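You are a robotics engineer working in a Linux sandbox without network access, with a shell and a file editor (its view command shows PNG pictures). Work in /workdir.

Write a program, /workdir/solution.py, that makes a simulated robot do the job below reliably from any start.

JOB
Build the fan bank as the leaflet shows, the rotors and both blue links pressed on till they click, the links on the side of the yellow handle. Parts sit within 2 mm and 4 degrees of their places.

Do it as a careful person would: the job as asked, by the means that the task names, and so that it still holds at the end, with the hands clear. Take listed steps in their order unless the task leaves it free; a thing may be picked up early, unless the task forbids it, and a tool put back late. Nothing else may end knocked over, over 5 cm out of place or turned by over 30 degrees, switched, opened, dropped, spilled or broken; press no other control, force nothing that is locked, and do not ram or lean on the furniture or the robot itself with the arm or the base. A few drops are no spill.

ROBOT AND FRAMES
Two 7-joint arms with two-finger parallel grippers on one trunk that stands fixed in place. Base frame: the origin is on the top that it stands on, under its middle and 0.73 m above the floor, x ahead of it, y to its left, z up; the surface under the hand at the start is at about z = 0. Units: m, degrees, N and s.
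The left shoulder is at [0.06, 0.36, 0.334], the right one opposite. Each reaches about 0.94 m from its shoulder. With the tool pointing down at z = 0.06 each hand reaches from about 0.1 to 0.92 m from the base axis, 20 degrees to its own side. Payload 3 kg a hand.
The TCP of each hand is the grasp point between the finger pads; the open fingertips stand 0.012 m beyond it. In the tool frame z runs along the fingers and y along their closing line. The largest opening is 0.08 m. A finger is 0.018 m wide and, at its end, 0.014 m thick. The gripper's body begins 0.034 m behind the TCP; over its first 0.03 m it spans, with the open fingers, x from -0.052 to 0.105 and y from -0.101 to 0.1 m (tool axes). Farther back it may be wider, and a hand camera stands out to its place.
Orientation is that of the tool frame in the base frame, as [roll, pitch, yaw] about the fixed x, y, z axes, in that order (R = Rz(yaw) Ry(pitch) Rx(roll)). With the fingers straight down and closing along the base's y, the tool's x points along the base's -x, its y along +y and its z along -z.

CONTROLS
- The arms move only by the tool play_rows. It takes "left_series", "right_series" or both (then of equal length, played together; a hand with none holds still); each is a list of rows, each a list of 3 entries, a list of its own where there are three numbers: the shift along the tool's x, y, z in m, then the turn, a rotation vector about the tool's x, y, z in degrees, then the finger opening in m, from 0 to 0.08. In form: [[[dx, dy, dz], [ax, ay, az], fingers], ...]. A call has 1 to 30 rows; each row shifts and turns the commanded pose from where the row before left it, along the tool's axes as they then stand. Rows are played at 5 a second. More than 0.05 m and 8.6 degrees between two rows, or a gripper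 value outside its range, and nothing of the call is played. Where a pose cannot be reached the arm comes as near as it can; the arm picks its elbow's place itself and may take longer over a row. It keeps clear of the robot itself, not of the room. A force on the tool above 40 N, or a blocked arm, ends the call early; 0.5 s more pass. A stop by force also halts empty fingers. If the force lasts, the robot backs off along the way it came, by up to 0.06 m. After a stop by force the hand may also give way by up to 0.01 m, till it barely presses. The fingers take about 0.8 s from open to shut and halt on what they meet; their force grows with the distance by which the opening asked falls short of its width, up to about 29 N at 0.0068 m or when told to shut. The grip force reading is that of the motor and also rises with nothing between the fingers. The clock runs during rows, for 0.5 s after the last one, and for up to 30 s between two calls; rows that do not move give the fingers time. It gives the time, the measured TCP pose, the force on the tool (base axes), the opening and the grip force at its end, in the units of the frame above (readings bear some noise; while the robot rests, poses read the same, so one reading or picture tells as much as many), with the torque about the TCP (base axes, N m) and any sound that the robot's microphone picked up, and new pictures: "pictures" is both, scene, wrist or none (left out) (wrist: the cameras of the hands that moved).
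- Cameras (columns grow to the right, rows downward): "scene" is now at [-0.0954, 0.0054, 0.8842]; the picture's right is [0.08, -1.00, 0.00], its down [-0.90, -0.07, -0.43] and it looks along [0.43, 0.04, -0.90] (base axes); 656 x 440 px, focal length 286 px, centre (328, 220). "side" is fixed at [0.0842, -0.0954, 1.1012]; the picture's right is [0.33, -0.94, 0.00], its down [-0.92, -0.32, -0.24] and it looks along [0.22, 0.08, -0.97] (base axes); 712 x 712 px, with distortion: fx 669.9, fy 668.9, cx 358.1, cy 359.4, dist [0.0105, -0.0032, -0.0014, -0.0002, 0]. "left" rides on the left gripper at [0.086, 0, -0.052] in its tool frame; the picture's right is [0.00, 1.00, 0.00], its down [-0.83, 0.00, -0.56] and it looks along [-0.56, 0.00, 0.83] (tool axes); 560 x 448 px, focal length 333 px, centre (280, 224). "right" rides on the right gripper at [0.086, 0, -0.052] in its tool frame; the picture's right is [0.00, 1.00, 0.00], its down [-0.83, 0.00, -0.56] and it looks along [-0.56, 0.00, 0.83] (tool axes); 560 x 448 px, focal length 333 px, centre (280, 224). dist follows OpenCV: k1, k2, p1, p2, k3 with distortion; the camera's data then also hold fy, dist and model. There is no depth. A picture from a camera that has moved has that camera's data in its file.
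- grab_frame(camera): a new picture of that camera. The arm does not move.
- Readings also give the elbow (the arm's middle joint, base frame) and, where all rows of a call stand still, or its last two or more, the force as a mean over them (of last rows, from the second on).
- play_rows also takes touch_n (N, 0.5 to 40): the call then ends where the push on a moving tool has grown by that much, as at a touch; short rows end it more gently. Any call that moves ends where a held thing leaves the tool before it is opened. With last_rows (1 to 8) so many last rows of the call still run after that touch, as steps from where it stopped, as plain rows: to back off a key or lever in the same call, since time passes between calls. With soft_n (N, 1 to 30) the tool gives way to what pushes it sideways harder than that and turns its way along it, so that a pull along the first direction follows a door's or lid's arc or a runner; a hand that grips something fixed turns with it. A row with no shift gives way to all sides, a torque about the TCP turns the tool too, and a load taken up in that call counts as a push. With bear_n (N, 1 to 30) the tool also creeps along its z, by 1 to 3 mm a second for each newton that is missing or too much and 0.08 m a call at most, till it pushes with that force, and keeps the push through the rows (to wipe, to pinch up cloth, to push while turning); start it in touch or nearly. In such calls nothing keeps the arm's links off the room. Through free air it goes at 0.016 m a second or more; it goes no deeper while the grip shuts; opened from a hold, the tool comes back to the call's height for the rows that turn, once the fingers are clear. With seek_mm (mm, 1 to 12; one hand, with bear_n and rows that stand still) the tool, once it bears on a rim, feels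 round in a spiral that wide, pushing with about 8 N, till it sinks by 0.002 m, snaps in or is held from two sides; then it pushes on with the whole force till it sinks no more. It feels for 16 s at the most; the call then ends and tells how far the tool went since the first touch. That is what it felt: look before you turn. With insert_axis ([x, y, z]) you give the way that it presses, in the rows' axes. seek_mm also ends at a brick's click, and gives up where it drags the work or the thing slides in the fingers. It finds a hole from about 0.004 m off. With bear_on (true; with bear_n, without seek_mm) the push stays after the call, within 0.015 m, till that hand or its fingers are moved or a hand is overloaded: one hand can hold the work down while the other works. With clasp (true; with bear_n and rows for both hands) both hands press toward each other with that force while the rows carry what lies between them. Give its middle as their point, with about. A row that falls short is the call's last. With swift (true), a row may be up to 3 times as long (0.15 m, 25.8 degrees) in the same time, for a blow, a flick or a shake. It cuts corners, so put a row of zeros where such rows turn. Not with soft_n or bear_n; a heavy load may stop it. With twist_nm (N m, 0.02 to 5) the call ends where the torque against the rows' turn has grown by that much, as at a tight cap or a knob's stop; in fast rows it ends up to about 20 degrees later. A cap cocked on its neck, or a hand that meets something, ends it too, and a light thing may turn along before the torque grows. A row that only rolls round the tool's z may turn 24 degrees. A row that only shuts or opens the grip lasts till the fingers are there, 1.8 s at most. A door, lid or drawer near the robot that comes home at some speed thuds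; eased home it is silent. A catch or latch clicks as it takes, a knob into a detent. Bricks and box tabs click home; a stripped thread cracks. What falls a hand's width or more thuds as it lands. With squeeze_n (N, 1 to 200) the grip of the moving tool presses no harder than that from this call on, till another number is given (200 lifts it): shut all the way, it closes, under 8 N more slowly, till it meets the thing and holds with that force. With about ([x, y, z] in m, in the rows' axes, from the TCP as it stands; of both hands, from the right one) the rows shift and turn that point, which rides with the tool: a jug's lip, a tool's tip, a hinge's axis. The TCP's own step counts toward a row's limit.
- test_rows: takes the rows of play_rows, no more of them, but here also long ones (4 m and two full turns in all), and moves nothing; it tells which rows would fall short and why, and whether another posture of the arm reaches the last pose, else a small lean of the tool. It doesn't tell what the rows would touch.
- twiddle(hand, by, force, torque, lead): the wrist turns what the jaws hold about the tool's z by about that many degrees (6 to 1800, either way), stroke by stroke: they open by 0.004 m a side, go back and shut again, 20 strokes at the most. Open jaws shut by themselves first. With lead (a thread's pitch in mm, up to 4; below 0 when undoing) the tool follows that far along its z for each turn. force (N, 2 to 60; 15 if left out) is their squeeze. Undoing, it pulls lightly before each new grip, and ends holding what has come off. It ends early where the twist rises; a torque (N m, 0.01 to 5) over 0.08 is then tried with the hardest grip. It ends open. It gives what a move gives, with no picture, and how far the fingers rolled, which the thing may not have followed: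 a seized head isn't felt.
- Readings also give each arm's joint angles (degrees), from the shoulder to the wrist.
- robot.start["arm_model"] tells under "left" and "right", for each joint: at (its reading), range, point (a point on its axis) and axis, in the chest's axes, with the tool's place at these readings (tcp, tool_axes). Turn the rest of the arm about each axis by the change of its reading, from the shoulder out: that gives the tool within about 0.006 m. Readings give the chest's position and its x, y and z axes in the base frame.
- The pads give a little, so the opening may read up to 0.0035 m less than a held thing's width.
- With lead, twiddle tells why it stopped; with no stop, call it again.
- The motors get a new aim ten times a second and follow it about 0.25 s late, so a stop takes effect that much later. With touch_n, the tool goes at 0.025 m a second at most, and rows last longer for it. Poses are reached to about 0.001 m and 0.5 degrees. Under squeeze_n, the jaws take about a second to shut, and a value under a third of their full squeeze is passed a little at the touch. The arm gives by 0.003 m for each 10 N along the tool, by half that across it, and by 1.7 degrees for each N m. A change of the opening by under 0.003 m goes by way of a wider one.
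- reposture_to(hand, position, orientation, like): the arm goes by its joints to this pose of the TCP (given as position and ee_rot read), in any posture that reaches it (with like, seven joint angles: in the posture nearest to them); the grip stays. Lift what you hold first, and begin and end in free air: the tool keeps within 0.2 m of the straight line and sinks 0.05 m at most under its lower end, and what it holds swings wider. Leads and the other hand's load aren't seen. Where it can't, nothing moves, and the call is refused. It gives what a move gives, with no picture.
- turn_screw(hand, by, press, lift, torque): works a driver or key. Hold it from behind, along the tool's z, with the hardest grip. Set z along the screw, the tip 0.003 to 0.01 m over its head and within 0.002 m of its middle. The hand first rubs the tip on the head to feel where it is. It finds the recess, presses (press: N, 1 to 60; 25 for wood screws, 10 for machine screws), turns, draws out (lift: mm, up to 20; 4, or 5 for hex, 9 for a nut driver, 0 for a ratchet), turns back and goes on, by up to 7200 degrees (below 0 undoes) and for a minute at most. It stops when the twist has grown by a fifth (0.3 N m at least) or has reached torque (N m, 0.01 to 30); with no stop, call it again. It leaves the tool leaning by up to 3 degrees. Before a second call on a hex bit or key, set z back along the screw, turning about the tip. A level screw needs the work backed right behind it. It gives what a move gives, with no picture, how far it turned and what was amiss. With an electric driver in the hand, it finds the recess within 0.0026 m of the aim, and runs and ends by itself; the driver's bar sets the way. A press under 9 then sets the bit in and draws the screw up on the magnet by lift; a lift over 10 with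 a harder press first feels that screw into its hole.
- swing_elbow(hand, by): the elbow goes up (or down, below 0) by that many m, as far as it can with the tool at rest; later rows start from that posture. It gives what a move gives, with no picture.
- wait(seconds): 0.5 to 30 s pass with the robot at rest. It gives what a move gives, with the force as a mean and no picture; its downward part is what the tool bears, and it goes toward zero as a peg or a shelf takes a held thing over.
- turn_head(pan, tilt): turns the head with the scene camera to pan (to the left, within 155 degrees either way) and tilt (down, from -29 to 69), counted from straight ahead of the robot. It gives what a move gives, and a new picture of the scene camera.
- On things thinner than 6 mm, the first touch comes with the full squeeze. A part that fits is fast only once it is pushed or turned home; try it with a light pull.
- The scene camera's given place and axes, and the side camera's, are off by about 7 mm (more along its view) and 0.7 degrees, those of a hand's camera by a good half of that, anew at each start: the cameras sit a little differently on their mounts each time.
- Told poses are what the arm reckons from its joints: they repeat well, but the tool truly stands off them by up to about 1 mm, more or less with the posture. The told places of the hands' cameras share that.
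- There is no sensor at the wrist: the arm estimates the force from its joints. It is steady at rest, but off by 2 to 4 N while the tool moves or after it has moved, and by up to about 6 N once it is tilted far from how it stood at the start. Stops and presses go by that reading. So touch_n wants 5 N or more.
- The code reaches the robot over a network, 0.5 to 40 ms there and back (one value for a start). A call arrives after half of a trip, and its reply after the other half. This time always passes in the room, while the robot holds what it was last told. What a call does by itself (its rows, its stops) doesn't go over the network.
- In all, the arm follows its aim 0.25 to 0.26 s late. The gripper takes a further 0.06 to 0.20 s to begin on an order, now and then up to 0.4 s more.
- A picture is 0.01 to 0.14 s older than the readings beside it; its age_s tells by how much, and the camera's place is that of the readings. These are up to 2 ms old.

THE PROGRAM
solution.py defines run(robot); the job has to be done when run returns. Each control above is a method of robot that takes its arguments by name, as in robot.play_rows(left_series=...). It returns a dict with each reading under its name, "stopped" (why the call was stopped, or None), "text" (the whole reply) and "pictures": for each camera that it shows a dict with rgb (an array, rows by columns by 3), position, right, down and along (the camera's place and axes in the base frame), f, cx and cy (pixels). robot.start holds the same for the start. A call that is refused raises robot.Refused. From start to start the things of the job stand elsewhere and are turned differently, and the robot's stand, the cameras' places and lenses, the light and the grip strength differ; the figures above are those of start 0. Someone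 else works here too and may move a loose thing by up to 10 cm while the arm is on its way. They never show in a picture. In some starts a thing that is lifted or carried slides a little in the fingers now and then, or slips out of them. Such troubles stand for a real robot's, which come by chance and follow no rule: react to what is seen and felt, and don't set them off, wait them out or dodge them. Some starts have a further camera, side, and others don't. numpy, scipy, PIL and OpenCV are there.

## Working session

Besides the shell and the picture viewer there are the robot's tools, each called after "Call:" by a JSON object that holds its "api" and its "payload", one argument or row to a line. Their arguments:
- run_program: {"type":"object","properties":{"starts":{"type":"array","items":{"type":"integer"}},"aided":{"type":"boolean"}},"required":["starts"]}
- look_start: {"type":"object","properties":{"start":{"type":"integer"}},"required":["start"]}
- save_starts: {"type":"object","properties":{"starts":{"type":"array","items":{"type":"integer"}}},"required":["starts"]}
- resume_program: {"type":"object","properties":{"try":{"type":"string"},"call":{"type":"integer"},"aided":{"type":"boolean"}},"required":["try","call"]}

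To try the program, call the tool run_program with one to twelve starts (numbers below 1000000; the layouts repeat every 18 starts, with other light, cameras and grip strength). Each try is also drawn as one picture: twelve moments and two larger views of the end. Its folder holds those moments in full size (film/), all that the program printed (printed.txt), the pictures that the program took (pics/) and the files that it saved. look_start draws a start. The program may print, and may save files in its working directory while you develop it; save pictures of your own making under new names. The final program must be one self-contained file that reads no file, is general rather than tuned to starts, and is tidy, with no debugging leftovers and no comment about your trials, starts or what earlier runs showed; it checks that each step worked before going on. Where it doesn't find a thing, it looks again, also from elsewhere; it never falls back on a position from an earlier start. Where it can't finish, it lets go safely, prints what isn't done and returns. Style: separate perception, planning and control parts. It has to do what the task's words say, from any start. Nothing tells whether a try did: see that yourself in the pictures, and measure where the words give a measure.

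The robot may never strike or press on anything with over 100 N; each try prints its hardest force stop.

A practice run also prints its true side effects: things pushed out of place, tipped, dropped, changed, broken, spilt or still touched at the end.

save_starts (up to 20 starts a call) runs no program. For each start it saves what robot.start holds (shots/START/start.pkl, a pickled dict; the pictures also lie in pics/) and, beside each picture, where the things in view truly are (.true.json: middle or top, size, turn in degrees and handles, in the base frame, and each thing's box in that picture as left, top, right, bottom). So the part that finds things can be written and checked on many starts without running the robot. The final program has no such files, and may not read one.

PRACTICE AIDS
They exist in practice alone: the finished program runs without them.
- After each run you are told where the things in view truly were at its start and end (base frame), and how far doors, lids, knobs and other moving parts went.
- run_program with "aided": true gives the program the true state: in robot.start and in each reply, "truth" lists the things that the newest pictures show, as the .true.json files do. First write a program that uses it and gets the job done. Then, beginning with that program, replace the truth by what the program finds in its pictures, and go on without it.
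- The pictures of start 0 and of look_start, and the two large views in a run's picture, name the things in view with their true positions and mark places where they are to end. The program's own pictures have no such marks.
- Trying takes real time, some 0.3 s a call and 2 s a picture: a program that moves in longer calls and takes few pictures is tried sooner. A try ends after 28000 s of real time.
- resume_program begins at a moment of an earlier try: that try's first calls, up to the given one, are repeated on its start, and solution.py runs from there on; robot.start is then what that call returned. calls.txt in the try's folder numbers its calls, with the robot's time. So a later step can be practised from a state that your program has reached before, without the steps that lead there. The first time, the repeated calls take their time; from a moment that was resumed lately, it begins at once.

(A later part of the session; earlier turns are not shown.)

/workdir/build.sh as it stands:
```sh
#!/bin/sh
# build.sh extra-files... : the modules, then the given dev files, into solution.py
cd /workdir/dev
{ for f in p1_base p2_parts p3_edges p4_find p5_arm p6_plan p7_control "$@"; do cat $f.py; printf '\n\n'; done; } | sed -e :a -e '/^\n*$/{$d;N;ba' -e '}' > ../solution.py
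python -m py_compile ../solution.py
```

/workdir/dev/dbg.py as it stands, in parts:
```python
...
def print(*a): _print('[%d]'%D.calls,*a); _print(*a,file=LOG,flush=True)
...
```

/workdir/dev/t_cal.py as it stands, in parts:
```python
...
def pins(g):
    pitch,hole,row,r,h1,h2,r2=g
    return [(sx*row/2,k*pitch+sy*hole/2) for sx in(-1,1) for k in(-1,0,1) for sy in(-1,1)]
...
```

```bash
cd /workdir && cat dev/p6_plan.py
```

```text
# ======================================================================================
# Planning: postures and routes that keep clear of things
# ======================================================================================

TRAVEL_FLOOR = 0.064             # nothing that travels comes lower than this
HOVER_FLOOR = 0.076              # the lowest point of a hovering hand and its load
ARM_GAP = 0.018                  # the least distance from the room and from the robot itself
PARKED = np.radians([0, -48, 0, 118, 0, 110, 0])

MAST = [Box((0, 0), (0, 0), (0, 60), 55), Box((-80, 80), (-25, 25), (70, 115)),
        Box((0, 0), (0, 0), (0, 760), 25, Pose((-0.014, 0, 0.104), turn(Y, -11.6))),
        Box((-170, -110), (0, 0), (880, 900), 90)]
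ARM_FOOT = [Box((-120, 30), (-55, 55), (-334, -334), 42), Box((-70, 0), (0, 0), (-334, -240), 72)]


CAMERA_PLACE = np.array([86, 0, -52]) * MM
CAMERA_SIGHT = unit([-0.56, 0, 0.83])


def finger_points(opening):
    """Points on the outside of both fingers, in the tool's frame."""
    half = opening / MM / 2
    rings = [((0, 7, 14), FINGER_REACH), ((0, 15), 3), ((0, 16), -6), ((10, 22), -20)]
    return np.array([(x, side * (half + y), z) for side in (-1, 1) for ys, z in rings for y in ys
                     for x in (-FINGER_HALF, 0, FINGER_HALF)]) * MM


# Balls that cover the gripper's body, the box on its back and the camera: x, y, z and radius in mm.
HAND_BALLS = np.array([(0, y, z, 20) for y in range(-84, 85, 21) for z in (-53, -87)]
                      + [(x, y, z, 1) for x, z in ((-52, -45), (-52, -85), (96, -49), (112, -75))
                         for y in (-17, 0, 17)]
                      + [(92, 0, -70, 20), (55, 0, -85, 14), (-55, 0, -128, 18), (0, 0, -130, 54)]) * MM


class Hand:
    """The balls that cover a hand with its fingers so far apart, and the points of the load that it holds."""

    def __init__(self, opening, load=np.zeros((0, 3))):
        fingers = finger_points(opening)
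        self.points = np.vstack([HAND_BALLS[:, :3], fingers, load])
        self.radii = np.r_[HAND_BALLS[:, 3], np.zeros(len(fingers) + len(load))]
        self.body, self.fingers = slice(len(HAND_BALLS)), slice(len(HAND_BALLS), len(HAND_BALLS) + len(fingers))

    def hover(self, tool):
        """The tool raised till all of the hand and its load is over everything on the bench."""
        return tool.raised(max(HOVER_FLOOR - (tool(self.points)[:, 2] - self.radii).min(), 0.0))


def hinge(value, enough):
    """0 where the value is enough, rising to 1 where it is 0."""
    return np.maximum(1 - value / enough, 0) ** 2


class Planner:
    """Plans for one arm while the other one is parked."""

    def __init__(self, chain, other):
        self.chain = chain
        self.shunned = []
        self.random = np.random.default_rng(0)
        self.foot = Obstacles([box.at(Pose(chain.point[1])) for box in ARM_FOOT])
        self.robot = MAST + [box.at(Pose(other.point[1])) for box in ARM_FOOT]
        self.other, self.room = other, None

    def set_room(self, things, q=PARKED):
        """Take note of the large things in the room and of the other arm's posture."""
        frames = self.other.frames(q[None])
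        balls = [Box((0, 0), (0, 0), (0, 0), radius / MM + 12, Pose(p))
                 for p, radius in zip(self.other.balls_of(frames)[0], self.other.radii)]
        hand = Box((-40, 100), (-90, 90), (-95, 0), 15, self.other.pose(q))
        self.room = Obstacles(things + self.robot + balls + [hand])

    def arm_gaps(self, frames, hand):
        """How far the arm keeps from the room and itself, and its hand from the arm."""
        chain = self.chain
        balls, link = chain.balls_of(frames), chain.link_of
        p, R = chain.tool_of(frames)
        body = hand.points[::2] @ R.transpose(0, 2, 1) + p[:, None]

        def between(a, a_radii, b, b_radii):
            return (np.linalg.norm(a[:, :, None] - b[:, None], axis=-1) - a_radii[:, None] - b_radii).min((1, 2))

        wrist, trunk, arm, fore = link >= 5, link <= 2, link <= 4, (link >= 3) & (link <= 5)
        return np.min([(self.room.distance(balls) - chain.radii).min(1),
                       (balls[:, fore, 2] - chain.radii[fore]).min(1) - TRAVEL_FLOOR + ARM_GAP,
                       (self.foot.distance(balls[:, link >= 4]) - chain.radii[link >= 4]).min(1),
                       between(balls[:, wrist], chain.radii[wrist], balls[:, trunk], chain.radii[trunk]),
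                       between(balls[:, link == 4], chain.radii[link == 4], balls[:, link == 0],
                               chain.radii[link == 0]),
                       between(body, hand.radii[::2], balls[:, arm], chain.radii[arm])], 0)

    def hand_gaps(self, points, hand):
        return (np.minimum(self.room.distance(points), self.foot.distance(points)) - hand.radii).min(-1)

    def travel_gaps(self, q, hand):
        """The least distance from anything in the postures q, counted so that ARM_GAP is just enough."""
        frames = self.chain.frames(q)
        p, R = self.chain.tool_of(frames)
        points = hand.points @ R.transpose(0, 2, 1) + p[:, None]
        return np.min([self.arm_gaps(frames, hand), self.hand_gaps(points, hand),
                       (points[..., 2] - hand.radii).min(1) - TRAVEL_FLOOR + ARM_GAP,
                       self.chain.margins(q).min(1) * 0.02], 0)

    def strain(self, q):
        """How awkward the postures are: near the ends of joints, twisted, or like one that has failed."""
        cost = 3 * hinge(self.chain.margins(q), np.array([20, 20, 20, 9, 20, 14, 30])).sum(1)
        cost += 0.25 * q[:, 2] ** 2 + 0.12 * q[:, 4] ** 2 + 0.05 * q[:, 0] ** 2 + 0.04 * q[:, 6] ** 2
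        for failed in self.shunned:
            cost += 8 * hinge(np.linalg.norm(q - failed, axis=1), 0.7)
        return cost

    def stroke(self, low, hand, things, near):
        """The cost and the hover posture of the best straight way down to the tool pose low."""
        heights = np.linspace(0, hand.hover(low).p[2] - low.p[2], 7)
        points = low(hand.points) + np.r_[0, 3 * MM, heights[1::2], heights[-1]][:, None, None] * Z
        room = self.hand_gaps(points, hand).min()
        body = (things.distance(points[:, hand.body]) - hand.radii[hand.body]).min()
        fingers = things.distance(points[:, hand.fingers]).min(1)
        if room < 6 * MM or body < 2 * MM or fingers[1:].min() < 0.3 * MM or fingers[0] < -1.5 * MM:
            return np.inf, None
        cost = 2 * hinge(room, 0.03) + hinge(body, 0.012) + 3 * hinge(fingers[1:].min(), 3.5 * MM)
        cost += 2 * (fingers[0] < 0.3 * MM)
        q = self.chain.postures(low, step=4.0)
        if len(q) == 0:
            return np.inf, None
        q = first = q[np.argsort(self.strain(q))[:48:2]]
        strain, margin, gap = np.zeros(len(q)), np.full(len(q), np.inf), np.full(len(q), np.inf)
        for step, height in enumerate(heights):
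            q, frames, miss = self.chain.track(q, low.raised(height))
            strain = np.maximum(strain, self.strain(q))
            margin = np.minimum(margin, np.where(miss < MM, self.chain.margins(q).min(1), -1))
            if step % 3 == 0:
                gap = np.minimum(gap, self.arm_gaps(frames, hand))
        cost = cost + strain + 3 * hinge(gap - ARM_GAP, 0.04) + 0.8 * ((q - first) ** 2).sum(1)
        cost += 0.1 * np.linalg.norm(q - near, axis=1)
        cost[(margin < 1.5) | (gap < ARM_GAP)] = np.inf
        return cost.min(), q[cost.argmin()]

    def perch(self, tool, hand, near):
        """The cost and the best posture for a tool pose in free air."""
        q = self.chain.postures(tool, step=4.0)
        if len(q) == 0:
            return np.inf, None
        q = q[np.argsort(self.strain(q))[:48:2]]
        gap = self.travel_gaps(q, hand)
        cost = self.strain(q) + 3 * hinge(gap - ARM_GAP, 0.04) + 0.1 * np.linalg.norm(q - near, axis=1)
        cost[gap < ARM_GAP] = np.inf
        return cost.min(), q[cost.argmin()]

    def outlook(self, point, distance, hand, near, yaws=ALL_ROUND, leans=(34, 17)):
        """The cost and the best posture for a look at the point from that distance; the first lean is preferred."""
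        best = np.inf, None
        for yaw, lean in itertools.product(yaws, leans):
            R = tool_turn(yaw, lean)
            tool = Pose(point - R @ (CAMERA_PLACE + distance * CAMERA_SIGHT), R)
            cost, q = self.perch(hand.hover(tool), hand, near)
            best = min(best, (cost + abs(lean - leans[0]) / 50, q), key=lambda option: option[0])
        return best

    def route(self, start, goal, hand):
        """Postures that lead from start to goal by straight moves of the joints, or None."""
        need = min(ARM_GAP, self.travel_gaps(np.array([start, goal]), hand).min() - 2 * MM)

        def worst(a, b):
            q = np.linspace(a, b, 3 + int(np.abs(b - a).max() / np.radians(2.5)))
            gaps = self.travel_gaps(q, hand)
            return q[gaps.argmin()] if gaps.min() < need else None

        def repair(a, b, depth, scatter):
            tight = worst(a, b)
            if tight is None or depth == 0:
                return [b] if tight is None else None
            q = tight + self.random.normal(size=(120, 7)) * np.geomspace(0.04, scatter, 120)[:, None]
            gaps = self.travel_gaps(q, hand)
            via = q[np.argmin(np.linalg.norm(q - tight, axis=1) - 30 * np.minimum(gaps, ARM_GAP + 0.015))]
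            before = repair(a, via, depth - 1, scatter)
            after = before and repair(via, b, depth - 1, scatter)
            return after and before + after

        for scatter in (0.3, 0.5, 0.8):
            way = repair(start, goal, 4, scatter)
            if way:
                return way
        before = repair(start, PARKED, 4, 0.5)
        after = before and repair(PARKED, goal, 4, 0.5)
        return after and before + after


# ======================================================================================
# Planning: how to take a part and where to bring it
# ======================================================================================

LEANS = (0, 10, -10, 20, -20, 28, -28)
SKIM = 1.2                       # mm between the fingertips and what a flat part lies on
STAND_TILT = 13.0                # a link that is let go on a stand with this tilt settles upright
SPOTS = [(x, y) for y in (-290, -340, 290, 340) for x in (20, -50, 90)]


class Grip:
    """A way to hold a part: the tool's pose in the part's frame, the width there and the opening to come with."""

    def __init__(self, tool, width, opening, bias):
        self.tool, self.width, self.opening, self.bias = tool, width, opening, bias


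class Goal:
    """A pose to bring a part to, given in a frame that can be measured anew.

    place is "seat", "stand" or "spot", and the last entry metres of the way down are guided.
    """

    def __init__(self, place, frame, local, entry, index=None, bias=0.0):
        self.place, self.frame, self.local, self.entry = place, frame, local, entry
        self.index, self.bias = index, bias

    @property
    def pose(self):
        return self.frame @ self.local


class Move:
    """A planned move of a part: by which arm, with what grip, from what hover posture and to which goals."""

    def __init__(self, cost=np.inf, arm=None, grip=None, posture=None, goals=()):
        self.cost, self.arm, self.grip, self.posture, self.goals = cost, arm, grip, posture, goals


def lean_bias(lean):
    return (lean / 25) ** 2


def upright_grips(kind):
    """Grips from above. A link may also be taken higher up or with less room, to get by its neighbours.

    The filter's plate is best kept away from under the camera, from which it would hide the carrier.
    """
    x, y, floor = kind.grip
    lifts, narrowings = ((0, 3, 5.5), (0, 5)) if kind is LINK else ((0,), (0,))
    return [Grip(grip_at(x, y, floor + lift, yaw, lean), kind.width, kind.opening - narrowing * MM,
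                 lean_bias(lean) + 0.15 * lift + 0.1 * narrowing + 1.5 * (kind is FILTER and yaw != 0))
            for yaw, lean, lift, narrowing in itertools.product(kind.grip_yaws, LEANS, lifts, narrowings)]


def slanted_grips():
    """Grips on the ends of a lying link, slanted toward its pins so far that the hand can stand it up."""
    lying = Pose(R=turn(X, 90))
    return [Grip(lying.inv() @ grip_at(0, -back, SKIM - 4.5, yaw, lean), LINK.width, LINK.opening - narrowing * MM,
                 bias + 0.1 * narrowing)
            for back, yaw, lean, bias in ((11.6, 270, 45, 0.0), (11.0, 90, -32, 0.5)) for narrowing in (0, 5)]


def any_grips(pose):
    """Grips from above along each level axis of a link in any attitude."""
    grips = []
    for k, axis in enumerate(pose.R.T):
        if abs(axis[2]) < 0.5:
            frame = level(pose(6.5 * MM * Z), heading(axis))
            points = (frame.inv() @ pose)(LINK.points()) / MM
            low, high = points.min(0), points.max(0)
            floor = max(low[2] + SKIM, points[:8, 2].max() - 9)
            width = (high[0] - low[0]) * MM
            for yaw, lean, aside, room in itertools.product((90, 270), (0, 15, -15, 28, -28), (0, 5, -5), (11, 6)):
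                tool = pose.inv() @ frame @ grip_at((low[0] + high[0]) / 2, aside, floor, yaw, lean)
                grips.append(Grip(tool, width, width + room * MM,
                                  lean_bias(lean) + 0.7 * k + 0.1 * abs(aside) + 0.1 * (11 - room)))
    return grips


def urgency(bench, part, tool, failed):
    """Sorts the parts of one kind: first what lies on the carrier or a stand, last what has given trouble."""
    point = part.pose.p
    places = [box.at(bench.carrier) for box in CARRIER] + [STAND.at(bench.board @ stand) for stand in STANDS]
    begun = Obstacles(places).distance(point * [1, 1, 0] + BOARD_TOP * MM * Z) < 0.005
    troubles = sum(np.linalg.norm((pose.p - point)[:2]) < 0.02 for pose in failed)
    return 0.3 * troubles - begun + np.linalg.norm(point - tool.p)


def is_started(bench, part):
    """Whether a part stands in an open seat, so far down that it may have clicked."""
    seats = [bench.seat(part.kind, index) for index in bench.open_seats(part.kind)]
    return any(part.shift_to(seat.raised(lift)) < 3 * MM for seat in seats
               for lift in np.linspace(0, 0.4 * part.kind.entry, 4))


def seat_goals(bench, part):
    """The next open seat, or the one that the part is on already, with each turn that fits."""
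    kind = part.kind
    index = min(bench.open_seats(kind), key=lambda k: part.pose.gap_to(bench.seat(kind, k))[0] > 0.03)
    return [Goal("seat", bench.carrier, kind.seats[index] @ level((0, 0, 0), yaw), kind.entry, index)
            for yaw in kind.turns]


def stand_goals(bench, part):
    tilted = Pose(4.5 * MM * np.sin(np.radians(STAND_TILT)) * Z, turn(X, STAND_TILT))
    stands = [bench.board @ stand for stand in STANDS]
    return [Goal("stand", stand, level((0, 0, 0), yaw) @ tilted, LINK.entry) for stand in stands for yaw in (0, 180)
            if all(other is part or other.pose.gap_to(stand)[0] > 0.025 for other in bench.loose)]


def spot_goals(bench, part, attitude):
    """Free spots on the board on which the part could lie in this attitude, turned in any way."""
    things, points = bench.small_things(but=part), part.kind.points()
    goals = []
    for (x, y), yaw in itertools.product(SPOTS, range(0, 360, 45)):
        R = turn(Z, yaw) @ attitude
        goal = Goal("spot", bench.board, Pose((x * MM, y * MM, -(points @ R[2]).min()), R), 0.0)
        around = goal.pose.p * [1, 1, 0] + np.vstack([circle(k * np.abs(points).max() / MM, BOARD_TOP + 5, n=16)
                                                      for k in (0, 0.8, 1.6)])
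        if things.distance(around).min() > 4.9 * MM:
            goals.append(goal)
    return goals


def choose_goal(planner, bench, part, grip, goals, near, bound=np.inf, known=None):
    """The cost, the goal and its hover posture that are best for a part in this grip, if under the bound."""
    hand = Hand(grip.opening, grip.tool.inv()(part.kind.points()))
    best, known = (bound, None, None), {} if known is None else known
    for goal in goals:
        if goal.bias < best[0]:
            low = goal.pose @ grip.tool
            key = (grip.opening, *(low.p.round(4) + 0.0), *(low.R.round(2).flatten() + 0.0))
            if key not in known:
                known[key] = planner.stroke(low, hand, bench.small_things(part, goal.pose.p), near)
            cost, q = known[key]
            if goal.bias + cost < best[0]:
                best = goal.bias + cost, goal, q
    return best


def choose_move(arms, bench, part, grips, goals, failed=()):
    """The best move of a part. arms maps each arm to its bias; failed lists tool poses that did not work."""
    things, best = bench.small_things(part, part.pose.p), Move()
    known = {arm: {} for arm in arms}
    for grip, arm in sorted(itertools.product(grips, arms), key=lambda pair: pair[0].bias + arms[pair[1]]):
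        low = part.pose @ grip.tool
        cost = grip.bias + arms[arm] + 1.5 * sum(np.all(np.less(low.gap_to(tool), (3 * MM, 8))) for tool in failed)
        if cost + 0.4 < best.cost:
            taking, q = arm.planner.stroke(low, Hand(grip.opening), things, arm.joints)
            if cost + taking + 0.2 < best.cost:
                putting, goal, _ = choose_goal(arm.planner, bench, part, grip, goals, q,
                                               best.cost - cost - taking, known[arm])
                if goal:
                    best = Move(cost + taking + putting, arm, grip, q, goals)
    return best


def plan_move(arms, bench, part, failed=()):
    """The part's next move: to its seat or, for a link that does not stand upright, a step toward that."""
    if part.kind is not LINK or part.pose.tilt < 30:
        return choose_move(arms, bench, part, upright_grips(part.kind), seat_goals(bench, part), failed)
    if abs(part.pose.R[2, 1]) < 0.85:
        along = part.pose.R[:, 0 if abs(part.pose.R[2, 0]) < 0.5 else 1]
        tipped = turn(X, 45) @ turn(Z, -heading(along)) @ part.pose.R
        return choose_move(arms, bench, part, any_grips(part.pose), spot_goals(bench, part, tipped)[:16], failed)
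    if part.pose.R[2, 1] < 0:
        part.pose = part.pose @ level((0, 0, 0), 180)
    stands = stand_goals(bench, part)
    direct = choose_move(arms, bench, part, slanted_grips(), stands, failed)
    if direct.cost < 4.0:
        return direct
    others, spots = copy.copy(bench), spot_goals(bench, part, turn(X, 90))[:32]
    others.loose = [other for other in bench.loose if other is not part]
    for goal in spots:
        goal.bias = 1.0 + choose_move(arms, others, Part(LINK, goal.pose), slanted_grips()[:1], stands).cost
    spots = sorted(spots, key=lambda goal: goal.bias)[:4]
    detour = choose_move(arms, bench, part, any_grips(part.pose), spots, failed)
    return min(direct, detour, key=lambda move: move.cost)
```

```bash
cd /workdir && cat dev/p7_control.py dev/dbg.py
```

```text
# ======================================================================================
# Control: the arms
# ======================================================================================

TOUCH = 7.0                      # N; the lightest push that the arm's own estimate tells from free motion
GIVE = 0.3 * MM                  # by how much the arm gives for each newton
FIRM = 200.0                     # N; asks for all the squeeze that the fingers have


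class Trouble(Exception):
    """A step did not work; the bench has to be looked at afresh, at the given place or else under the hand."""

    def __init__(self, what, place=None):
        super().__init__(what)
        self.place = place


class Rig:
    """The robot's controls, with its latest readings."""

    def __init__(self, robot):
        self.robot, self.readings = robot, dict(robot.start)
        self.clicks = 0

    def call(self, control, **arguments):
        try:
            reply = getattr(self.robot, control)(**arguments)
        except self.robot.Refused as refusal:
            return {"stopped": f"refused: {refusal}", "text": ""}
        self.readings.update(reply)
        self.clicks += any(line.startswith("heard") and ("snap" in line or "click" in line)
                           for line in reply["text"].splitlines())
        return reply

    def picture(self, camera):
        return self.call("grab_frame", camera=camera)["pictures"][camera]


class Arm:
    """One arm: its moves, its fingers and its camera."""

    def __init__(self, rig, side):
        self.rig, self.side = rig, side
        chest = Pose(rig.readings["chest position"], np.array(rig.readings["chest axes"]).T)
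        self.chain = Chain(rig.readings["arm_model"][side], chest)
        self.planner = None
        self.opening = min(self.width, 0.08)
        self.mount = None            # the camera's pose in the tool's frame
        self.load = None             # the part in the fingers, with its pose in the tool's frame

    def reading(self, name):
        return self.rig.readings[f"{self.side}_{name}"]

    @property
    def pose(self):
        R = Rotation.from_euler("xyz", self.reading("ee_rot"), degrees=True).as_matrix()
        return Pose(self.reading("position"), R)

    @property
    def height(self):
        return self.reading("position")[2]

    @property
    def joints(self):
        return np.radians(self.reading("joint angles"))

    @property
    def width(self):
        return self.reading("width")

    @property
    def hand(self):
        if self.load is None:
            return Hand(self.opening)
        return Hand(self.width, self.load.pose(self.load.kind.points()))

    def look(self):
        picture = self.rig.picture(self.side)
        self.mount = self.mount or self.pose.inv() @ told_camera(picture)
        return View(picture, self.pose @ self.mount, finger_blockers(self.pose, self.width))

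    def play(self, rows, **options):
        """Play the rows; tells whether they ran to their end."""
        reply = self.rig.call("play_rows", **{f"{self.side}_series": rows}, **options)
        self.check_load()
        return not reply["stopped"] and "out of reach" not in reply["text"]

    def check_load(self):
        if self.load and self.width < 4 * MM:
            name, self.load = self.load.kind.name, None
            raise Trouble(f"the {name} slipped out of the fingers")

    def rest(self, rows=1, **options):
        return self.play([[[0, 0, 0], [0, 0, 0], self.opening]] * rows, **options)

    def set_fingers(self, opening):
        if opening != self.opening:
            self.opening = opening
            self.rest(2, squeeze_n=FIRM)

    def grasp(self, part, grip):
        """Shut the fingers on a part, which centres it; tells whether what they meet is as wide as it should be."""
        self.opening = 0.0
        if not self.rest(2, squeeze_n=part.kind.squeeze):
            self.glide(self.pose.raised(1.0 * MM))
            self.rest(2)
        if -3.5 * MM < self.width - grip.width < 1.5 * MM:
            hold = self.pose.inv() @ part.pose
            self.load = Part(part.kind, hold.shifted(-hold(grip.tool.p)[1] * Y))
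        return self.load is not None

    def tighten(self):
        if self.load.kind.squeeze < FIRM:
            self.rest(2, squeeze_n=FIRM)

    def let_go(self, opening):
        self.load = None
        self.set_fingers(opening)

    def glide(self, target, stride=0.015, **options):
        """Move the tool along a straight line; tells whether it got there."""
        R, step = self.pose.R, self.pose.step_to(target)
        distance, angle = self.pose.gap_to(target)
        count = int(np.clip(np.ceil(max(distance / stride, angle / 5)), 1, 30))
        twist, rows = R.T @ step[3:] / count, []
        for _ in range(count):
            rows.append([(R.T @ step[:3] / count).tolist(), np.degrees(twist).tolist(), self.opening])
            R = R @ Rotation.from_rotvec(twist).as_matrix()
        return self.play(rows, **options)

    def settle(self, target):
        """Bring the tool to a nearby pose in free air, correcting till the readings agree."""
        for _ in range(3):
            distance, angle = self.pose.gap_to(target)
            if (distance < 0.4 * MM and angle < 0.25) or not self.glide(target):
                break
        if self.pose.gap_to(target)[0] > 2 * MM:
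            self.planner.shunned.append(self.joints)
            raise Trouble(f"the {self.side} hand was held up")

    def sink(self, height, force=TOUCH, stride=2.5 * MM):
        """Feel straight down to that height; tells how far over it the tool has come to rest.

        The force estimate also jumps in free air, so a touch counts only where a second push gets no farther.
        """
        for _ in range(4):
            before = self.height
            if self.glide(self.pose.raised(height - before), stride, touch_n=force) or before - self.height < MM:
                break
        return self.height - height

    def rise(self):
        """Lift the hand straight up till it is over everything on the bench."""
        high = self.hand.hover(self.pose)
        if high.p[2] - self.height > 3 * MM:
            self.glide(high, stride=0.01)

    def travel(self, goal):
        """Go through free air to the posture goal; with a load, in stages too short to pick up speed."""
        self.rise()
        way = self.planner.route(self.joints, goal, self.hand)
        if way is None:
            self.planner.shunned.append(goal)
            raise Trouble(f"the {self.side} arm has no free way")
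        for end in way:
            start = self.joints
            places, _ = self.chain.tool_of(self.chain.frames(np.linspace(start, end, 12)))
            length = np.linalg.norm(np.diff(places, axis=0), axis=1).sum()
            count = int(max(np.degrees(np.abs(end - start).max()) / 50, length / 0.08 if self.load else 0) + 0.99)
            for q in np.linspace(start, end, count + 1)[1:]:
                self.swing(q)
        self.rest()

    def swing(self, q):
        tool = self.chain.pose(q)
        reply = self.rig.call("reposture_to", hand=self.side, position=tool.p.tolist(), like=np.degrees(q).tolist(),
                              orientation=Rotation.from_matrix(tool.R).as_euler("xyz", degrees=True).tolist())
        if reply["stopped"]:
            self.rest(3)
            self.planner.shunned.append(q)
            raise Trouble(f"the {self.side} arm did not get through: {reply['stopped']}")
        self.check_load()
import pickle,time
np.set_printoptions(precision=2,suppress=True,linewidth=200)
def ps(p): return 'None' if p is None else '%s %s'%((p.p*1000).round(1),Rotation.from_matrix(p.R).as_euler('xyz',degrees=True).round(1))
class D: n=0; job=None; share=0; calls=0
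LOG=open('log.txt','w'); _print=print
def log(*a): _print('[%d %.0fs]'%(D.calls,D.job.rig.readings['clock'] if D.job else 0),*a,file=LOG,flush=True)
def print(*a): _print('[%d]'%D.calls,*a); _print(*a,file=LOG,flush=True)
def hook(owner,name,after=None,before=None):
    g=globals(); f=g[name] if owner is None else getattr(owner,name)
    def w(*a,**k):
        if before: before(*a,**k)
        r=f(*a,**k)
        if after: after(r,*a,**k)
        return r
    if owner is None: g[name]=w
    else: setattr(owner,name,w)
def _call(r,rig,control,**k):
    D.calls+=1
    t=[l for l in r['text'].splitlines() if l.startswith(('heard','stopped','refused')) or 'out of reach' in l]
    if r.get('stopped') and not t: t=[r['stopped']]
    t=[l for l in t if 'as much as was asked' not in l]
    if t: log('   !',control,' | '.join(t)[:230])
    if 'truth' in r and r['truth']: D.truth=r['truth']
hook(Rig,'call',_call)
def pp(p): return None if p is None else (p.p,p.R)
def _look(v,arm):
    D.n+=1; b=D.job.bench
    pickle.dump(dict(rgb=v.rgb,position=v.camera.p,right=v.camera.R[:,0],down=v.camera.R[:,1],along=v.camera.R[:,2],f=v.focal[0],cx=v.centre[0]+.5,cy=v.centre[1]+.5,
        tool=pp(arm.pose),w=arm.width,mount=pp(arm.mount),side=arm.side,load=arm.load and (KINDS.index(arm.load.kind),pp(arm.load.pose)),q=arm.joints,
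        board=pp(b.board),carrier=pp(b.carrier),leaf=pp(b.leaflet_on_board),loose=[(KINDS.index(p.kind),pp(p.pose)) for p in b.loose],fitted=[(KINDS.index(k),i) for k,i in b.fitted],
        truth=arm.rig.readings.get('truth')),open('v%03d.pkl'%D.n,'wb'))
hook(Arm,'look',_look)
hook(Job,'__init__',lambda r,j,robot: setattr(D,'job',j))
def _fit(r,*a,**k): D.share=r.share
hook(None,'fit_model',_fit); hook(None,'best_fit',_fit); hook(None,'refine',_fit)
def near_truth(kind,pose):
    T=[t for t in D.job.rig.readings.get('truth') or [] if kind.name.split()[-1] in t['name']]
    if not T or pose is None: return ''
    t=min(T,key=lambda t:np.linalg.norm(pose.p-t['centre'])); return '  TRUE %s y%s t%s'%(np.array(t['centre'])*1000,t.get('yaw'),t.get('tilt'))
def dp(a,b): return 'None' if b is None else 'd%s %s'%((a.step_to(b)[:3]*1000).round(1),np.degrees(a.step_to(b)[3:]).round(1))
hook(None,'measure',lambda r,v,p,b,*a: log('  v%d measure'%D.n,p.kind.name,ps(r),dp(p.pose,r),'%.2f'%D.share,near_truth(p.kind,r)))
hook(None,'follow',lambda r,v,p,b: log('  v%d follow'%D.n,p.kind.name,ps(r),dp(p.pose,r),'%.2f'%D.share,near_truth(p.kind,r)))
hook(None,'measure_hold',lambda r,v,t,l: log('  v%d hold'%D.n,dp(l.pose,r),'%.2f'%Fit(v,LOOKS[l.kind].held,t@(r or l.pose)@LOOKS[l.kind].pivot,NEAR_SLACK).share))
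hook(None,'measure_carrier',lambda r,v,b,g,d: log('  v%d carrier'%D.n,dp(g,r),'%.2f'%D.share))
hook(None,'find_carrier',lambda r,v,b,g: log('  v%d FIND carrier'%D.n,dp(g,r),'%.2f'%D.share))
hook(None,'measure_stand',lambda r,v,g,d: log('  v%d stand'%D.n,dp(g,r),'%.2f'%D.share))
hook(None,'calibrate',lambda r,s,c: log('calib',len(s),'mount',ps(r[0]),'carrier',ps(r[1])))
hook(None,'take_stock',lambda r,v,b,k: log('v%d stock'%D.n,' '.join('%s(%d,%d,%d/t%d)'%(p.kind.name.split()[-1][0].upper(),*(p.pose.p*1000),p.pose.tilt) for p in b.loose)))
def _plan(m,arms,b,part,failed=()):
    if m.arm: t=part.pose@m.grip.tool; log('PLAN',part.kind.name,ps(part.pose),m.arm.side,'cost %.1f lean %d open %d'%(m.cost,np.degrees(np.arcsin(t.R[2,0])),m.grip.opening*1000),m.goals[0].place,np.degrees(m.posture).round().astype(int))
hook(None,'plan_move',_plan)
hook(Arm,'sink',lambda r,a,h,force=7,stride=0: log('    sink to %.1f F%d left %.1f'%(h*1000,force,r*1000),'F',np.array(a.reading('wrist_force'))))
hook(Arm,'grasp',lambda r,a,p,w: log('    grasp',r,'%.1f'%(a.width*1000),a.reading('grip_force')))
hook(Job,'press',lambda r,j,low,k: log('    pressed',k.name,'left %.1f'%((j.arm.height-low.p[2])*1000),dp(low,j.arm.pose)))
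hook(None,'is_seated',lambda r,v,b,k,i,c: log('  SEATED' if r else '  NOT SEATED',k.name,i))

T0=time.time()
hook(Job,'finish',lambda r,j: log('REAL %.0fs cpu %.0fs'%(time.time()-T0,time.process_time())))

_work=Job.work
def _w(j):
    try: return _work(j)
    except Exception:
        import traceback; log(traceback.format_exc()); raise
Job.work=_w
```

```bash
cd /workdir && cat dev/p8_job.py
```

```text
# ======================================================================================
# Control: looking over the bench
# ======================================================================================

START_HEIGHT = 0.42
UNSEEN = Box((200, 1500), (-1500, 1500), (-500, 320))      # where things may stand before they have been seen
HEAD_TURNS = ((0, 62), (-20, 62), (20, 62), (0, 50))

# The tool's yaws and leans to choose from and the distance, for each look at the pins.
PIN_LOOKS = (((0,), (25,), 0.23), ((-60, -75, -90, -105), (0, 12), 0.2), ((150, 165, 180, 195, 210), (0, 12), 0.2),
             ((60, 75, 90, 105), (0, 12), 0.2), ((0,), (0,), 0.19),
             ((-30, -45), (12, 25), 0.21), ((30, 45), (12, 25), 0.21))

# Points in the board's frame over which the table is searched, in mm.
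SEARCH_POINTS = ((80, -300), (-120, -300), (-30, 0), (-120, 300), (80, 300), (0, 480), (-270, 150), (-270, -150),
                 (0, -480), (100, 0), (260, 350), (260, -350), (-280, 450), (-280, -450))


class Unfinished(Exception):
    """The job cannot go on."""


class Station:
    """Both arms at the bench: one works while the other is parked."""

    def __init__(self, robot):
        self.rig = Rig(robot)
        self.arms = left, right = Arm(self.rig, "left"), Arm(self.rig, "right")
        left.planner, right.planner = Planner(left.chain, right.chain), Planner(right.chain, left.chain)
        self.arm, self.bench = right, None

    def biases(self, change=0.3):
        return {arm: change * (arm is not self.arm) for arm in self.arms}

    def use(self, arm):
        if arm is not self.arm:
            self.arm.travel(PARKED)
            self.arm = arm
        return arm

    def prepare(self):
        """Find the bench, calibrate both hand cameras on the carrier's pins and find the parts."""
        for arm in self.arms:
            arm.glide(arm.pose.raised(START_HEIGHT - arm.height), stride=0.03)
        for arm, other in (self.arms, self.arms[::-1]):
            arm.planner.set_room([UNSEEN], other.joints)
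            arm.travel(PARKED)
        self.find_bench()
        for arm, y in zip(self.arms[::-1], (-0.3, 0.3)):
            self.calibrate(self.use(arm))
            self.look_over(self.bench.board((-0.02, y, 0)), 0.42)
        self.look_over(self.bench.board((0.02, 0, 0)), 0.38)

    def find_bench(self):
        for pan, tilt in HEAD_TURNS:
            self.bench = find_bench(View(self.rig.picture("scene")))
            if self.bench:
                return self.note_room()
            self.rig.call("turn_head", pan=pan, tilt=tilt)
        raise Unfinished("the work board and the leaflet are not to be seen")

    def note_room(self):
        for arm in self.arms:
            arm.planner.set_room(self.bench.large_things())

    def calibrate(self, arm):
        bench, sightings = self.bench, []
        for yaws, leans, distance in PIN_LOOKS:
            options = [(*arm.planner.outlook(bench.carrier((0, y, 0)), distance, arm.hand, arm.joints, yaws, leans), y)
                       for y in (0, -0.05, 0.05)]
            cost, q, _ = min(options, key=lambda option: option[0] + 3 * abs(option[2]))
            if cost < 1.3 and len(sightings) < 5:
                try:
                    arm.travel(q)
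                except Trouble as trouble:
                    print(trouble)
                view = arm.look()
                pose = find_pins(view, bench.carrier)
                sightings += [(view, pose)] if pose else []
        if len(sightings) < 2:
            raise Unfinished("the carrier's pins are not to be seen")
        correction, carrier = calibrate(sightings, bench.carrier)
        arm.mount = arm.mount @ correction
        bench.note_carrier(carrier)
        bench.board = bench.carrier @ CARRIER_ON_BOARD.inv()
        self.note_room()

    def view_of(self, point, distance, leans=(17, 34)):
        """A picture of the point from about that distance, by the arm that gets there best."""
        yaws = np.array(ALL_ROUND) + self.arm.planner.random.uniform(-15, 15)
        options = [(*arm.planner.outlook(point, distance, arm.hand, arm.joints, yaws, leans), arm, bias)
                   for arm, bias in self.biases(0.6).items()]
        _, q, arm, _ = min(options, key=lambda option: option[0] + option[3])
        if q is not None:
            try:
                self.use(arm).travel(q)
            except Trouble as trouble:
                print(trouble)
        return self.arm.look()

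    def look_over(self, point, distance, kinds=KINDS, leans=(17, 34)):
        take_stock(self.view_of(point, distance, leans), self.bench, kinds)

    def search(self, kind):
        """Look over the table, stretch by stretch, till a loose part of that kind turns up."""
        for distance, point in itertools.product((0.33, 0.24), SEARCH_POINTS):
            self.look_over(self.bench.board(np.array([*point, 0]) * MM), distance, [kind])
            if self.bench.loose_of(kind):
                return
        raise Unfinished(f"no loose {kind.name} is to be found")


# ======================================================================================
# Control: the job
# ======================================================================================

MOST_MOVES, MOST_TROUBLES = 50, 20
NEAR = 3.5 * MM                  # how far over first contact the last look is taken
WEAK_HOLD = 3.5 * MM             # a part that has slid so far in the fingers may tip at a touch
WIDE_DOUBT, NARROW_DOUBT = spread(3, 1, 0.3, 0.7), spread(0.6, 0.4, 0.1, 0.2)

# For each look for the carrier: how far a loaded hand draws back toward its camera's side and rises, in m, and by
# how many degrees it leans to lift the camera.
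STEPS_BACK = ((0.07, 0.02, 30), (0.1, 0.02, 0), (0.0, 0.12, 0), (0.1, 0.1, 20), (-0.08, 0.1, 0))

# The place along the carrier and the distance, in m, for each look at the fitted parts.
CHECK_LOOKS = ((0, 0.22), (-0.06, 0.17), (0.06, 0.17))


class Job(Station):
    """Fits the parts in the leaflet's order, one move at a time."""

    def __init__(self, robot):
        super().__init__(robot)
        self.failed = []             # tool poses at which a grip did not work

    def work(self):
        self.prepare()
        troubles = 0
        for _ in range(MOST_MOVES):
            kind = next((kind for kind in KINDS if self.bench.open_seats(kind)), None)
            if kind is None and self.inspect():
                return
            try:
                if kind:
                    self.move(self.next_part(kind))
            except Trouble as trouble:
                print(trouble)
                troubles += 1
                if troubles == MOST_TROUBLES:
                    break
                self.recover(trouble.place)
        raise Unfinished("too many moves went wrong")

    def next_part(self, kind):
        """The loose part of that kind to go on with. A link is seen from near first, to tell how it lies."""
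        bench = self.bench
        if not bench.loose_of(kind):
            self.search(kind)
        part = min(bench.loose_of(kind), key=lambda part: urgency(bench, part, self.arm.pose, self.failed))
        if kind is LINK:
            self.look_over(part.pose.p, 0.15, [LINK], leans=(34, 25, 17))
            near = [link for link in bench.loose_of(LINK) if link.pose.gap_to(part.pose)[0] < 0.04]
            if not near:
                raise Trouble("the link is not where it was seen", part.pose.p)
            part = min(near, key=lambda link: link.pose.gap_to(part.pose)[0])
        return part

    def move(self, part):
        """Take a part and bring it to its goal or, failing that, back to where it lay for a new grip."""
        plan = self.approach(part)
        self.take(part, plan.grip)
        if part.kind.clicks and is_started(self.bench, part):
            goal = min(plan.goals, key=lambda goal: goal.pose.gap_to(part.pose)[1])
            self.arm.tighten()
            self.press(goal.pose @ plan.grip.tool, part.kind)
            return self.release(goal, plan.grip)
        goals, hold = plan.goals, self.arm.load.pose
        for attempt in range(5):
            if attempt == 3:
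                self.failed.append(part.pose @ plan.grip.tool)
            if attempt == 3 or (attempt and hold.gap_to(self.arm.load.pose)[0] > WEAK_HOLD):
                goals = [Goal("spot", part.pose, Pose(), 0.0)]
            try:
                goal = self.put(goals, plan.grip)
            except Trouble as trouble:
                if self.arm.load is None:
                    raise
                print(trouble)
            else:
                return self.release(goal, plan.grip)
        raise Trouble(f"the {part.kind.name} has nowhere to go")

    def approach(self, part):
        """Hover over a part, planning anew while it is found to lie otherwise than thought."""
        for _ in range(4):
            plan = plan_move(self.biases(), self.bench, part, self.failed)
            if plan.arm is None:
                self.failed.append(part.pose)
                raise Trouble(f"there is no way to take the {part.kind.name}", part.pose.p)
            arm = self.use(plan.arm)
            arm.set_fingers(plan.grip.opening)
            arm.travel(plan.posture)
            if self.remeasure(part, plan.grip, measure) < 5 * MM:
                return plan
        raise Trouble(f"the {part.kind.name} does not keep its place")

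    def remeasure(self, part, grip, gauge):
        """Bring a part's pose up to date with a new picture; tells by how much it has changed."""
        pose = gauge(self.arm.look(), part, self.bench)
        if pose is None:
            self.bench.loose.remove(part)
            self.failed.append(part.pose @ grip.tool)
            raise Trouble(f"the {part.kind.name} is not where it was seen", part.pose.p)
        change, part.pose = part.shift_to(pose), pose
        return change

    def take(self, part, grip):
        arm = self.arm
        low = part.pose @ grip.tool
        over = part.pose(part.kind.points())[:, 2].max() - low(finger_points(grip.opening))[:, 2].min() + NEAR
        arm.settle(arm.hand.hover(low))
        blocked = arm.sink(low.p[2] + over, stride=5 * MM) > 2 * MM
        if not blocked:
            if self.remeasure(part, grip, follow) > 5 * MM:
                raise Trouble(f"the {part.kind.name} has moved")
            low = part.pose @ grip.tool
            arm.settle(low.raised(over))
            blocked = arm.sink(low.p[2]) > 2 * MM
        if blocked or not arm.grasp(part, grip):
            self.failed.append(low)
            arm.set_fingers(grip.opening)
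            raise Trouble(f"the fingers did not get hold of the {part.kind.name}")
        self.bench.loose.remove(part)

    def put(self, goals, grip):
        """Bring the load to the best of the goals and set it down there; gives that goal."""
        arm, load = self.arm, self.arm.load
        goal = self.carry(goals, grip)
        low, over = goal.pose @ load.pose.inv(), goal.entry + NEAR
        arm.settle(arm.hand.hover(low))
        if arm.sink(low.p[2] + over, stride=5 * MM) > 2 * MM:
            raise Trouble(f"something is in the way of the {load.kind.name}")
        if goal.place == "seat":
            arm.tighten()
        self.sight(goal, NARROW_DOUBT)
        low = goal.pose @ load.pose.inv()
        arm.settle(low.raised(over))
        if goal.place == "seat":
            self.press(low, load.kind)
        elif arm.sink(low.p[2] - 2 * MM, stride=1.5 * MM) > 5 * MM and goal.place == "stand":
            raise Trouble("the link did not go into the stand")
        return goal

    def carry(self, goals, grip):
        """Lift the load, choose a goal for it as it is held, hover over that goal and measure it."""
        arm, bench = self.arm, self.bench
        arm.rise()
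        self.look_past_load()
        for goal in goals:
            if goal.place == "seat":
                goal.frame = bench.carrier
        held = Grip(arm.load.pose.inv(), grip.width, grip.opening, 0.0)
        _, goal, q = choose_goal(arm.planner, bench, arm.load, held, goals, arm.joints)
        if goal is None:
            raise Trouble(f"there is no way to set the {arm.load.kind.name} down")
        arm.travel(q)
        if not self.sight(goal, WIDE_DOUBT) and goal.place == "seat":
            planned, goal.frame = goal.frame, self.seek_carrier()
            if planned.gap_to(goal.frame)[0] > 8 * MM:
                raise Trouble("the carrier has moved")
            arm.travel(q)
        return goal

    def look_past_load(self):
        """Measure how the load is held; gives the same picture, with the load as a thing in the way."""
        arm, load = self.arm, self.arm.load
        view = arm.look()
        hold = measure_hold(view.blocked_by(blockers_of(*self.bench.fitted_parts())), arm.pose, load)
        load.pose = hold or load.pose
        return view.blocked_by(blockers_of(Part(load.kind, arm.pose @ load.pose)))

    def sight(self, goal, doubt):
        """Measure the load and its goal in one picture; tells whether the goal was seen."""
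        view, frame = self.look_past_load(), None
        if goal.place == "seat":
            frame = measure_carrier(view, self.bench.fitted, goal.frame, doubt)
            self.bench.note_carrier(frame or goal.frame)
        elif goal.place == "stand":
            frame = measure_stand(view, goal.frame, doubt)
        goal.frame = frame or goal.frame
        return frame is not None

    def seek_carrier(self):
        """Draw the hand back till the carrier shows beside its load; gives the carrier's pose."""
        arm, bench, hover = self.arm, self.bench, self.arm.pose
        for back, up, lean in STEPS_BACK:
            tool = (hover @ Pose(R=turn(Y, lean))).shifted(back * unit(hover.R[:, 0] * [1, 1, 0]) + up * Z)
            _, q = arm.planner.perch(arm.hand.hover(tool), arm.hand, arm.joints)
            if q is not None:
                arm.travel(q)
                carrier = find_carrier(self.look_past_load(), bench.fitted, bench.carrier)
                if carrier:
                    bench.note_carrier(carrier)
                    return carrier
        raise Trouble("the carrier is not to be seen")

    def press(self, low, kind):
        """Push the load down to the tool pose low, harder each time, till it is home."""
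        arm, clicks = self.arm, self.rig.clicks
        for force in (TOUCH, 14.0, 22.0):
            arm.sink(low.p[2] - 3 * MM - GIVE * force, force, stride=1.5 * MM)
            left = arm.height - low.p[2]
            if self.rig.clicks > clicks if kind.clicks else left < 1.5 * MM:
                return
            if left > 0.6 * kind.entry:
                break
        if left > 1.0 * MM:
            raise Trouble(f"the {kind.name} stopped {left / MM:.0f} mm over its seat")

    def release(self, goal, grip):
        """Let the load go, rise and see whether it stays at its goal."""
        arm, bench = self.arm, self.bench
        part = Part(arm.load.kind, arm.pose @ arm.load.pose)
        key = part.kind, goal.index
        arm.let_go(grip.opening)
        arm.rise()
        if goal.place != "seat":
            bench.loose.append(part)
        elif is_seated(arm.look(), bench, *key, goal.frame) or not self.unconfirmed([key]):
            bench.fitted.append(key)
            bench.loose = [other for other in bench.loose if bench.open_seats(other.kind)]
        else:
            bench.loose.append(part)
            raise Trouble(f"the {part.kind.name} does not sit right", part.pose.p)

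    def unconfirmed(self, keys):
        """Those of the seats in which no part is seen to sit, after looks from up to three places."""
        bench = self.bench
        for y, distance in CHECK_LOOKS:
            if keys:
                view = self.view_of(bench.carrier((0, y, 0.028)), distance, leans=(34, 17))
                carrier = find_carrier(view, bench.fitted, bench.carrier) or bench.carrier
                bench.note_carrier(carrier)
                keys = [key for key in keys if not is_seated(view, bench, *key, carrier)]
        return keys

    def inspect(self):
        """See from above whether all is still in its seat; what is not counts as loose again."""
        bench = self.bench
        doubtful = self.unconfirmed([key for key in bench.fitted if key[0] is not FILTER])
        if doubtful:
            bench.fitted = [key for key in bench.fitted if key not in doubtful]
            self.look_over(bench.carrier.p, 0.3)
        return not doubtful

    def recover(self, place):
        """Empty the hand gently, lift it and look at the stretch of table where the trouble was."""
        place = self.arm.pose.p if place is None else place
        self.empty_hand()
        self.look_over(place * [1, 1, 0], 0.3)

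    def empty_hand(self):
        arm = self.arm
        with contextlib.suppress(Trouble):
            if arm.load:
                arm.sink(0.0, stride=5 * MM)
        arm.let_go(min(arm.opening or arm.width + 0.01, 0.08))
        arm.rise()

    def finish(self):
        """Leave both hands empty and parked, and tell what is not done."""
        if self.bench:
            self.empty_hand()
            with contextlib.suppress(Trouble):
                self.arm.travel(PARKED)
        for kind in KINDS:
            missing = len(self.bench.open_seats(kind) if self.bench else kind.seats)
            if missing:
                print(f"Not done: {missing} of {len(kind.seats)} {kind.name} not fitted.")


def run(robot):
    job = Job(robot)
    try:
        job.work()
        print("The fan bank is built.")
    except Exception as reason:
        print(f"Stopping: {reason}.")
    job.finish()
```

```bash
cd /workdir && python - <<'E'
import re
p='dev/p1_base.py'
s=open(p).read()
doc='''"""Builds the fan bank of the leaflet with two arms: dust filter, three housings, three rotors, two links.

Perception fits the edges of part models to the hand cameras' pictures, which are calibrated on the carrier's pins.
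Planning picks an arm, a grip and a posture for each move, and routes that keep clear of the room and the robot.
Control takes each part, measures it in the fingers against its seat, presses it home by feel and looks whether it
sits. A lying link is first stood up in a stand and gripped anew. After a trouble the bench is looked at afresh.
"""

'''
if not s.startswith('"""'):
    open(p,'w').write(doc+s)
E
./build.sh p8_job && awk 'length>120{print FILENAME": "FNR": "length}' solution.py; python -m pyflakes solution.py 2>&1 | head; python - <<'E'
import ast,re,collections
src=open('/workdir/solution.py').read()
t=ast.parse(src)
names=set()
for n in ast.walk(t):
    if isinstance(n,(ast.FunctionDef,ast.ClassDef)): names.add(n.name)
for n in t.body:
    if isinstance(n,ast.Assign):
        for m in ast.walk(n):
            if isinstance(m,ast.Name) and isinstance(m.ctx,ast.Store): names.add(m.id)
for n in ast.walk(t):
    if isinstance(n,ast.Attribute) and isinstance(n.ctx,ast.Store): names.add(n.attr)
for nm in sorted(names):
    c=len(re.findall(r'\b'+re.escape(nm)+r'\b',src))
    if c<2: print('unused',nm)
E
grep -n "#" solution.py | grep -v "# ====" | head -80
```

```text
python3.13: No module named pyflakes
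unused __call__
unused __matmul__
unused run
24:# Geometry
190:# The kit and the bench. Measures are in mm, in each thing's own frame.
193:PITCH = 94.0                     # from one fan to the next
194:HOLE = 41.25                     # from a fan's middle to its corner holes, along x and y
199:# The board's frame lies in the middle of its top, with x away from the robot.
210:# The leaflet's frame lies in the middle of its front foot, from which it leans back.
213:# The carrier's frame lies on its plate in the middle of the pins, with x toward its lip.
217:FINGER_REACH = 12.0              # of the fingertips beyond the tool's point
254:# Its frame lies on the plate in the middle of the holes, with x away from the handle.
259:# Its frame lies in the middle of its top. It is held by the hub.
264:# Its frame lies in the middle of its label.
270:# Its frame lies between the roots of its pins, with x along their row and z away from their tips.
308:        self.fitted = []             # the kind and the index of each filled seat
357:# Perception: pictures, and fitting the edges of a model to them
374:# The first and last hue in degrees, and the least saturation.
378:# The share of a model's visible outlines that a picture must bear out: to find the thing, to confirm it where
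379:# it was put, and to follow it where it has just been seen.
605:# Perception: what the things look like
716:NEAR_SLACK = 2.4                 # pixels by which the rounded edges of a held part may be off
719:SOCKET_SOLID = Solid(corners((-9, 9), (-2.5, 2.5), (-9, -1.2)))      # hides the pins of a link in its seat
734:# Perception: finding and measuring the things
873:    pads = Pose(R=turn(Y, np.degrees(np.arctan2(-tool.R[2, 0], -tool.R[2, 2]))))      # its z leads down along them
940:# Planning: the arm's kinematics and shape
957:# Balls that cover each link: (joint at whose point it is measured, x, y, z, radius) in mm, with the arm
958:# upright at zero readings, x ahead and y toward the other arm.
1059:# Planning: postures and routes that keep clear of things
1062:TRAVEL_FLOOR = 0.064             # nothing that travels comes lower than this
1063:HOVER_FLOOR = 0.076              # the lowest point of a hovering hand and its load
1064:ARM_GAP = 0.018                  # the least distance from the room and from the robot itself
1085:# Balls that cover the gripper's body, the box on its back and the camera: x, y, z and radius in mm.
1247:# Planning: how to take a part and where to bring it
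1251:SKIM = 1.2                       # mm between the fingertips and what a flat part lies on
1252:STAND_TILT = 13.0                # a link that is let go on a stand with this tilt settles upright
1428:# Control: the arms
1431:TOUCH = 7.0                      # N; the lightest push that the arm's own estimate tells from free motion
1432:GIVE = 0.3 * MM                  # by how much the arm gives for each newton
1433:FIRM = 200.0                     # N; asks for all the squeeze that the fingers have
1474:        self.mount = None            # the camera's pose in the tool's frame
1475:        self.load = None             # the part in the fingers, with its pose in the tool's frame
1612:# Control: looking over the bench
1616:UNSEEN = Box((200, 1500), (-1500, 1500), (-500, 320))      # where things may stand before they have been seen
1619:# The tool's yaws and leans to choose from and the distance, for each look at the pins.
1624:# Points in the board's frame over which the table is searched, in mm.
1724:# Control: the job
1728:NEAR = 3.5 * MM                  # how far over first contact the last look is taken
1729:WEAK_HOLD = 3.5 * MM             # a part that has slid so far in the fingers may tip at a touch
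1732:# For each look for the carrier: how far a loaded hand draws back toward its camera's side and rises, in m, and by
1733:# how many degrees it leans to lift the camera.
1736:# The place along the carrier and the distance, in m, for each look at the fitted parts.
1745:        self.failed = []             # tool poses at which a grip did not work
```

```bash
cd /workdir && cp -r dev dev_bak_018 && ./build.sh p8_job dbg && df -h /workdir | tail -1
```

```text
/dev/vda        252G  7.3G   74G   9% /
```

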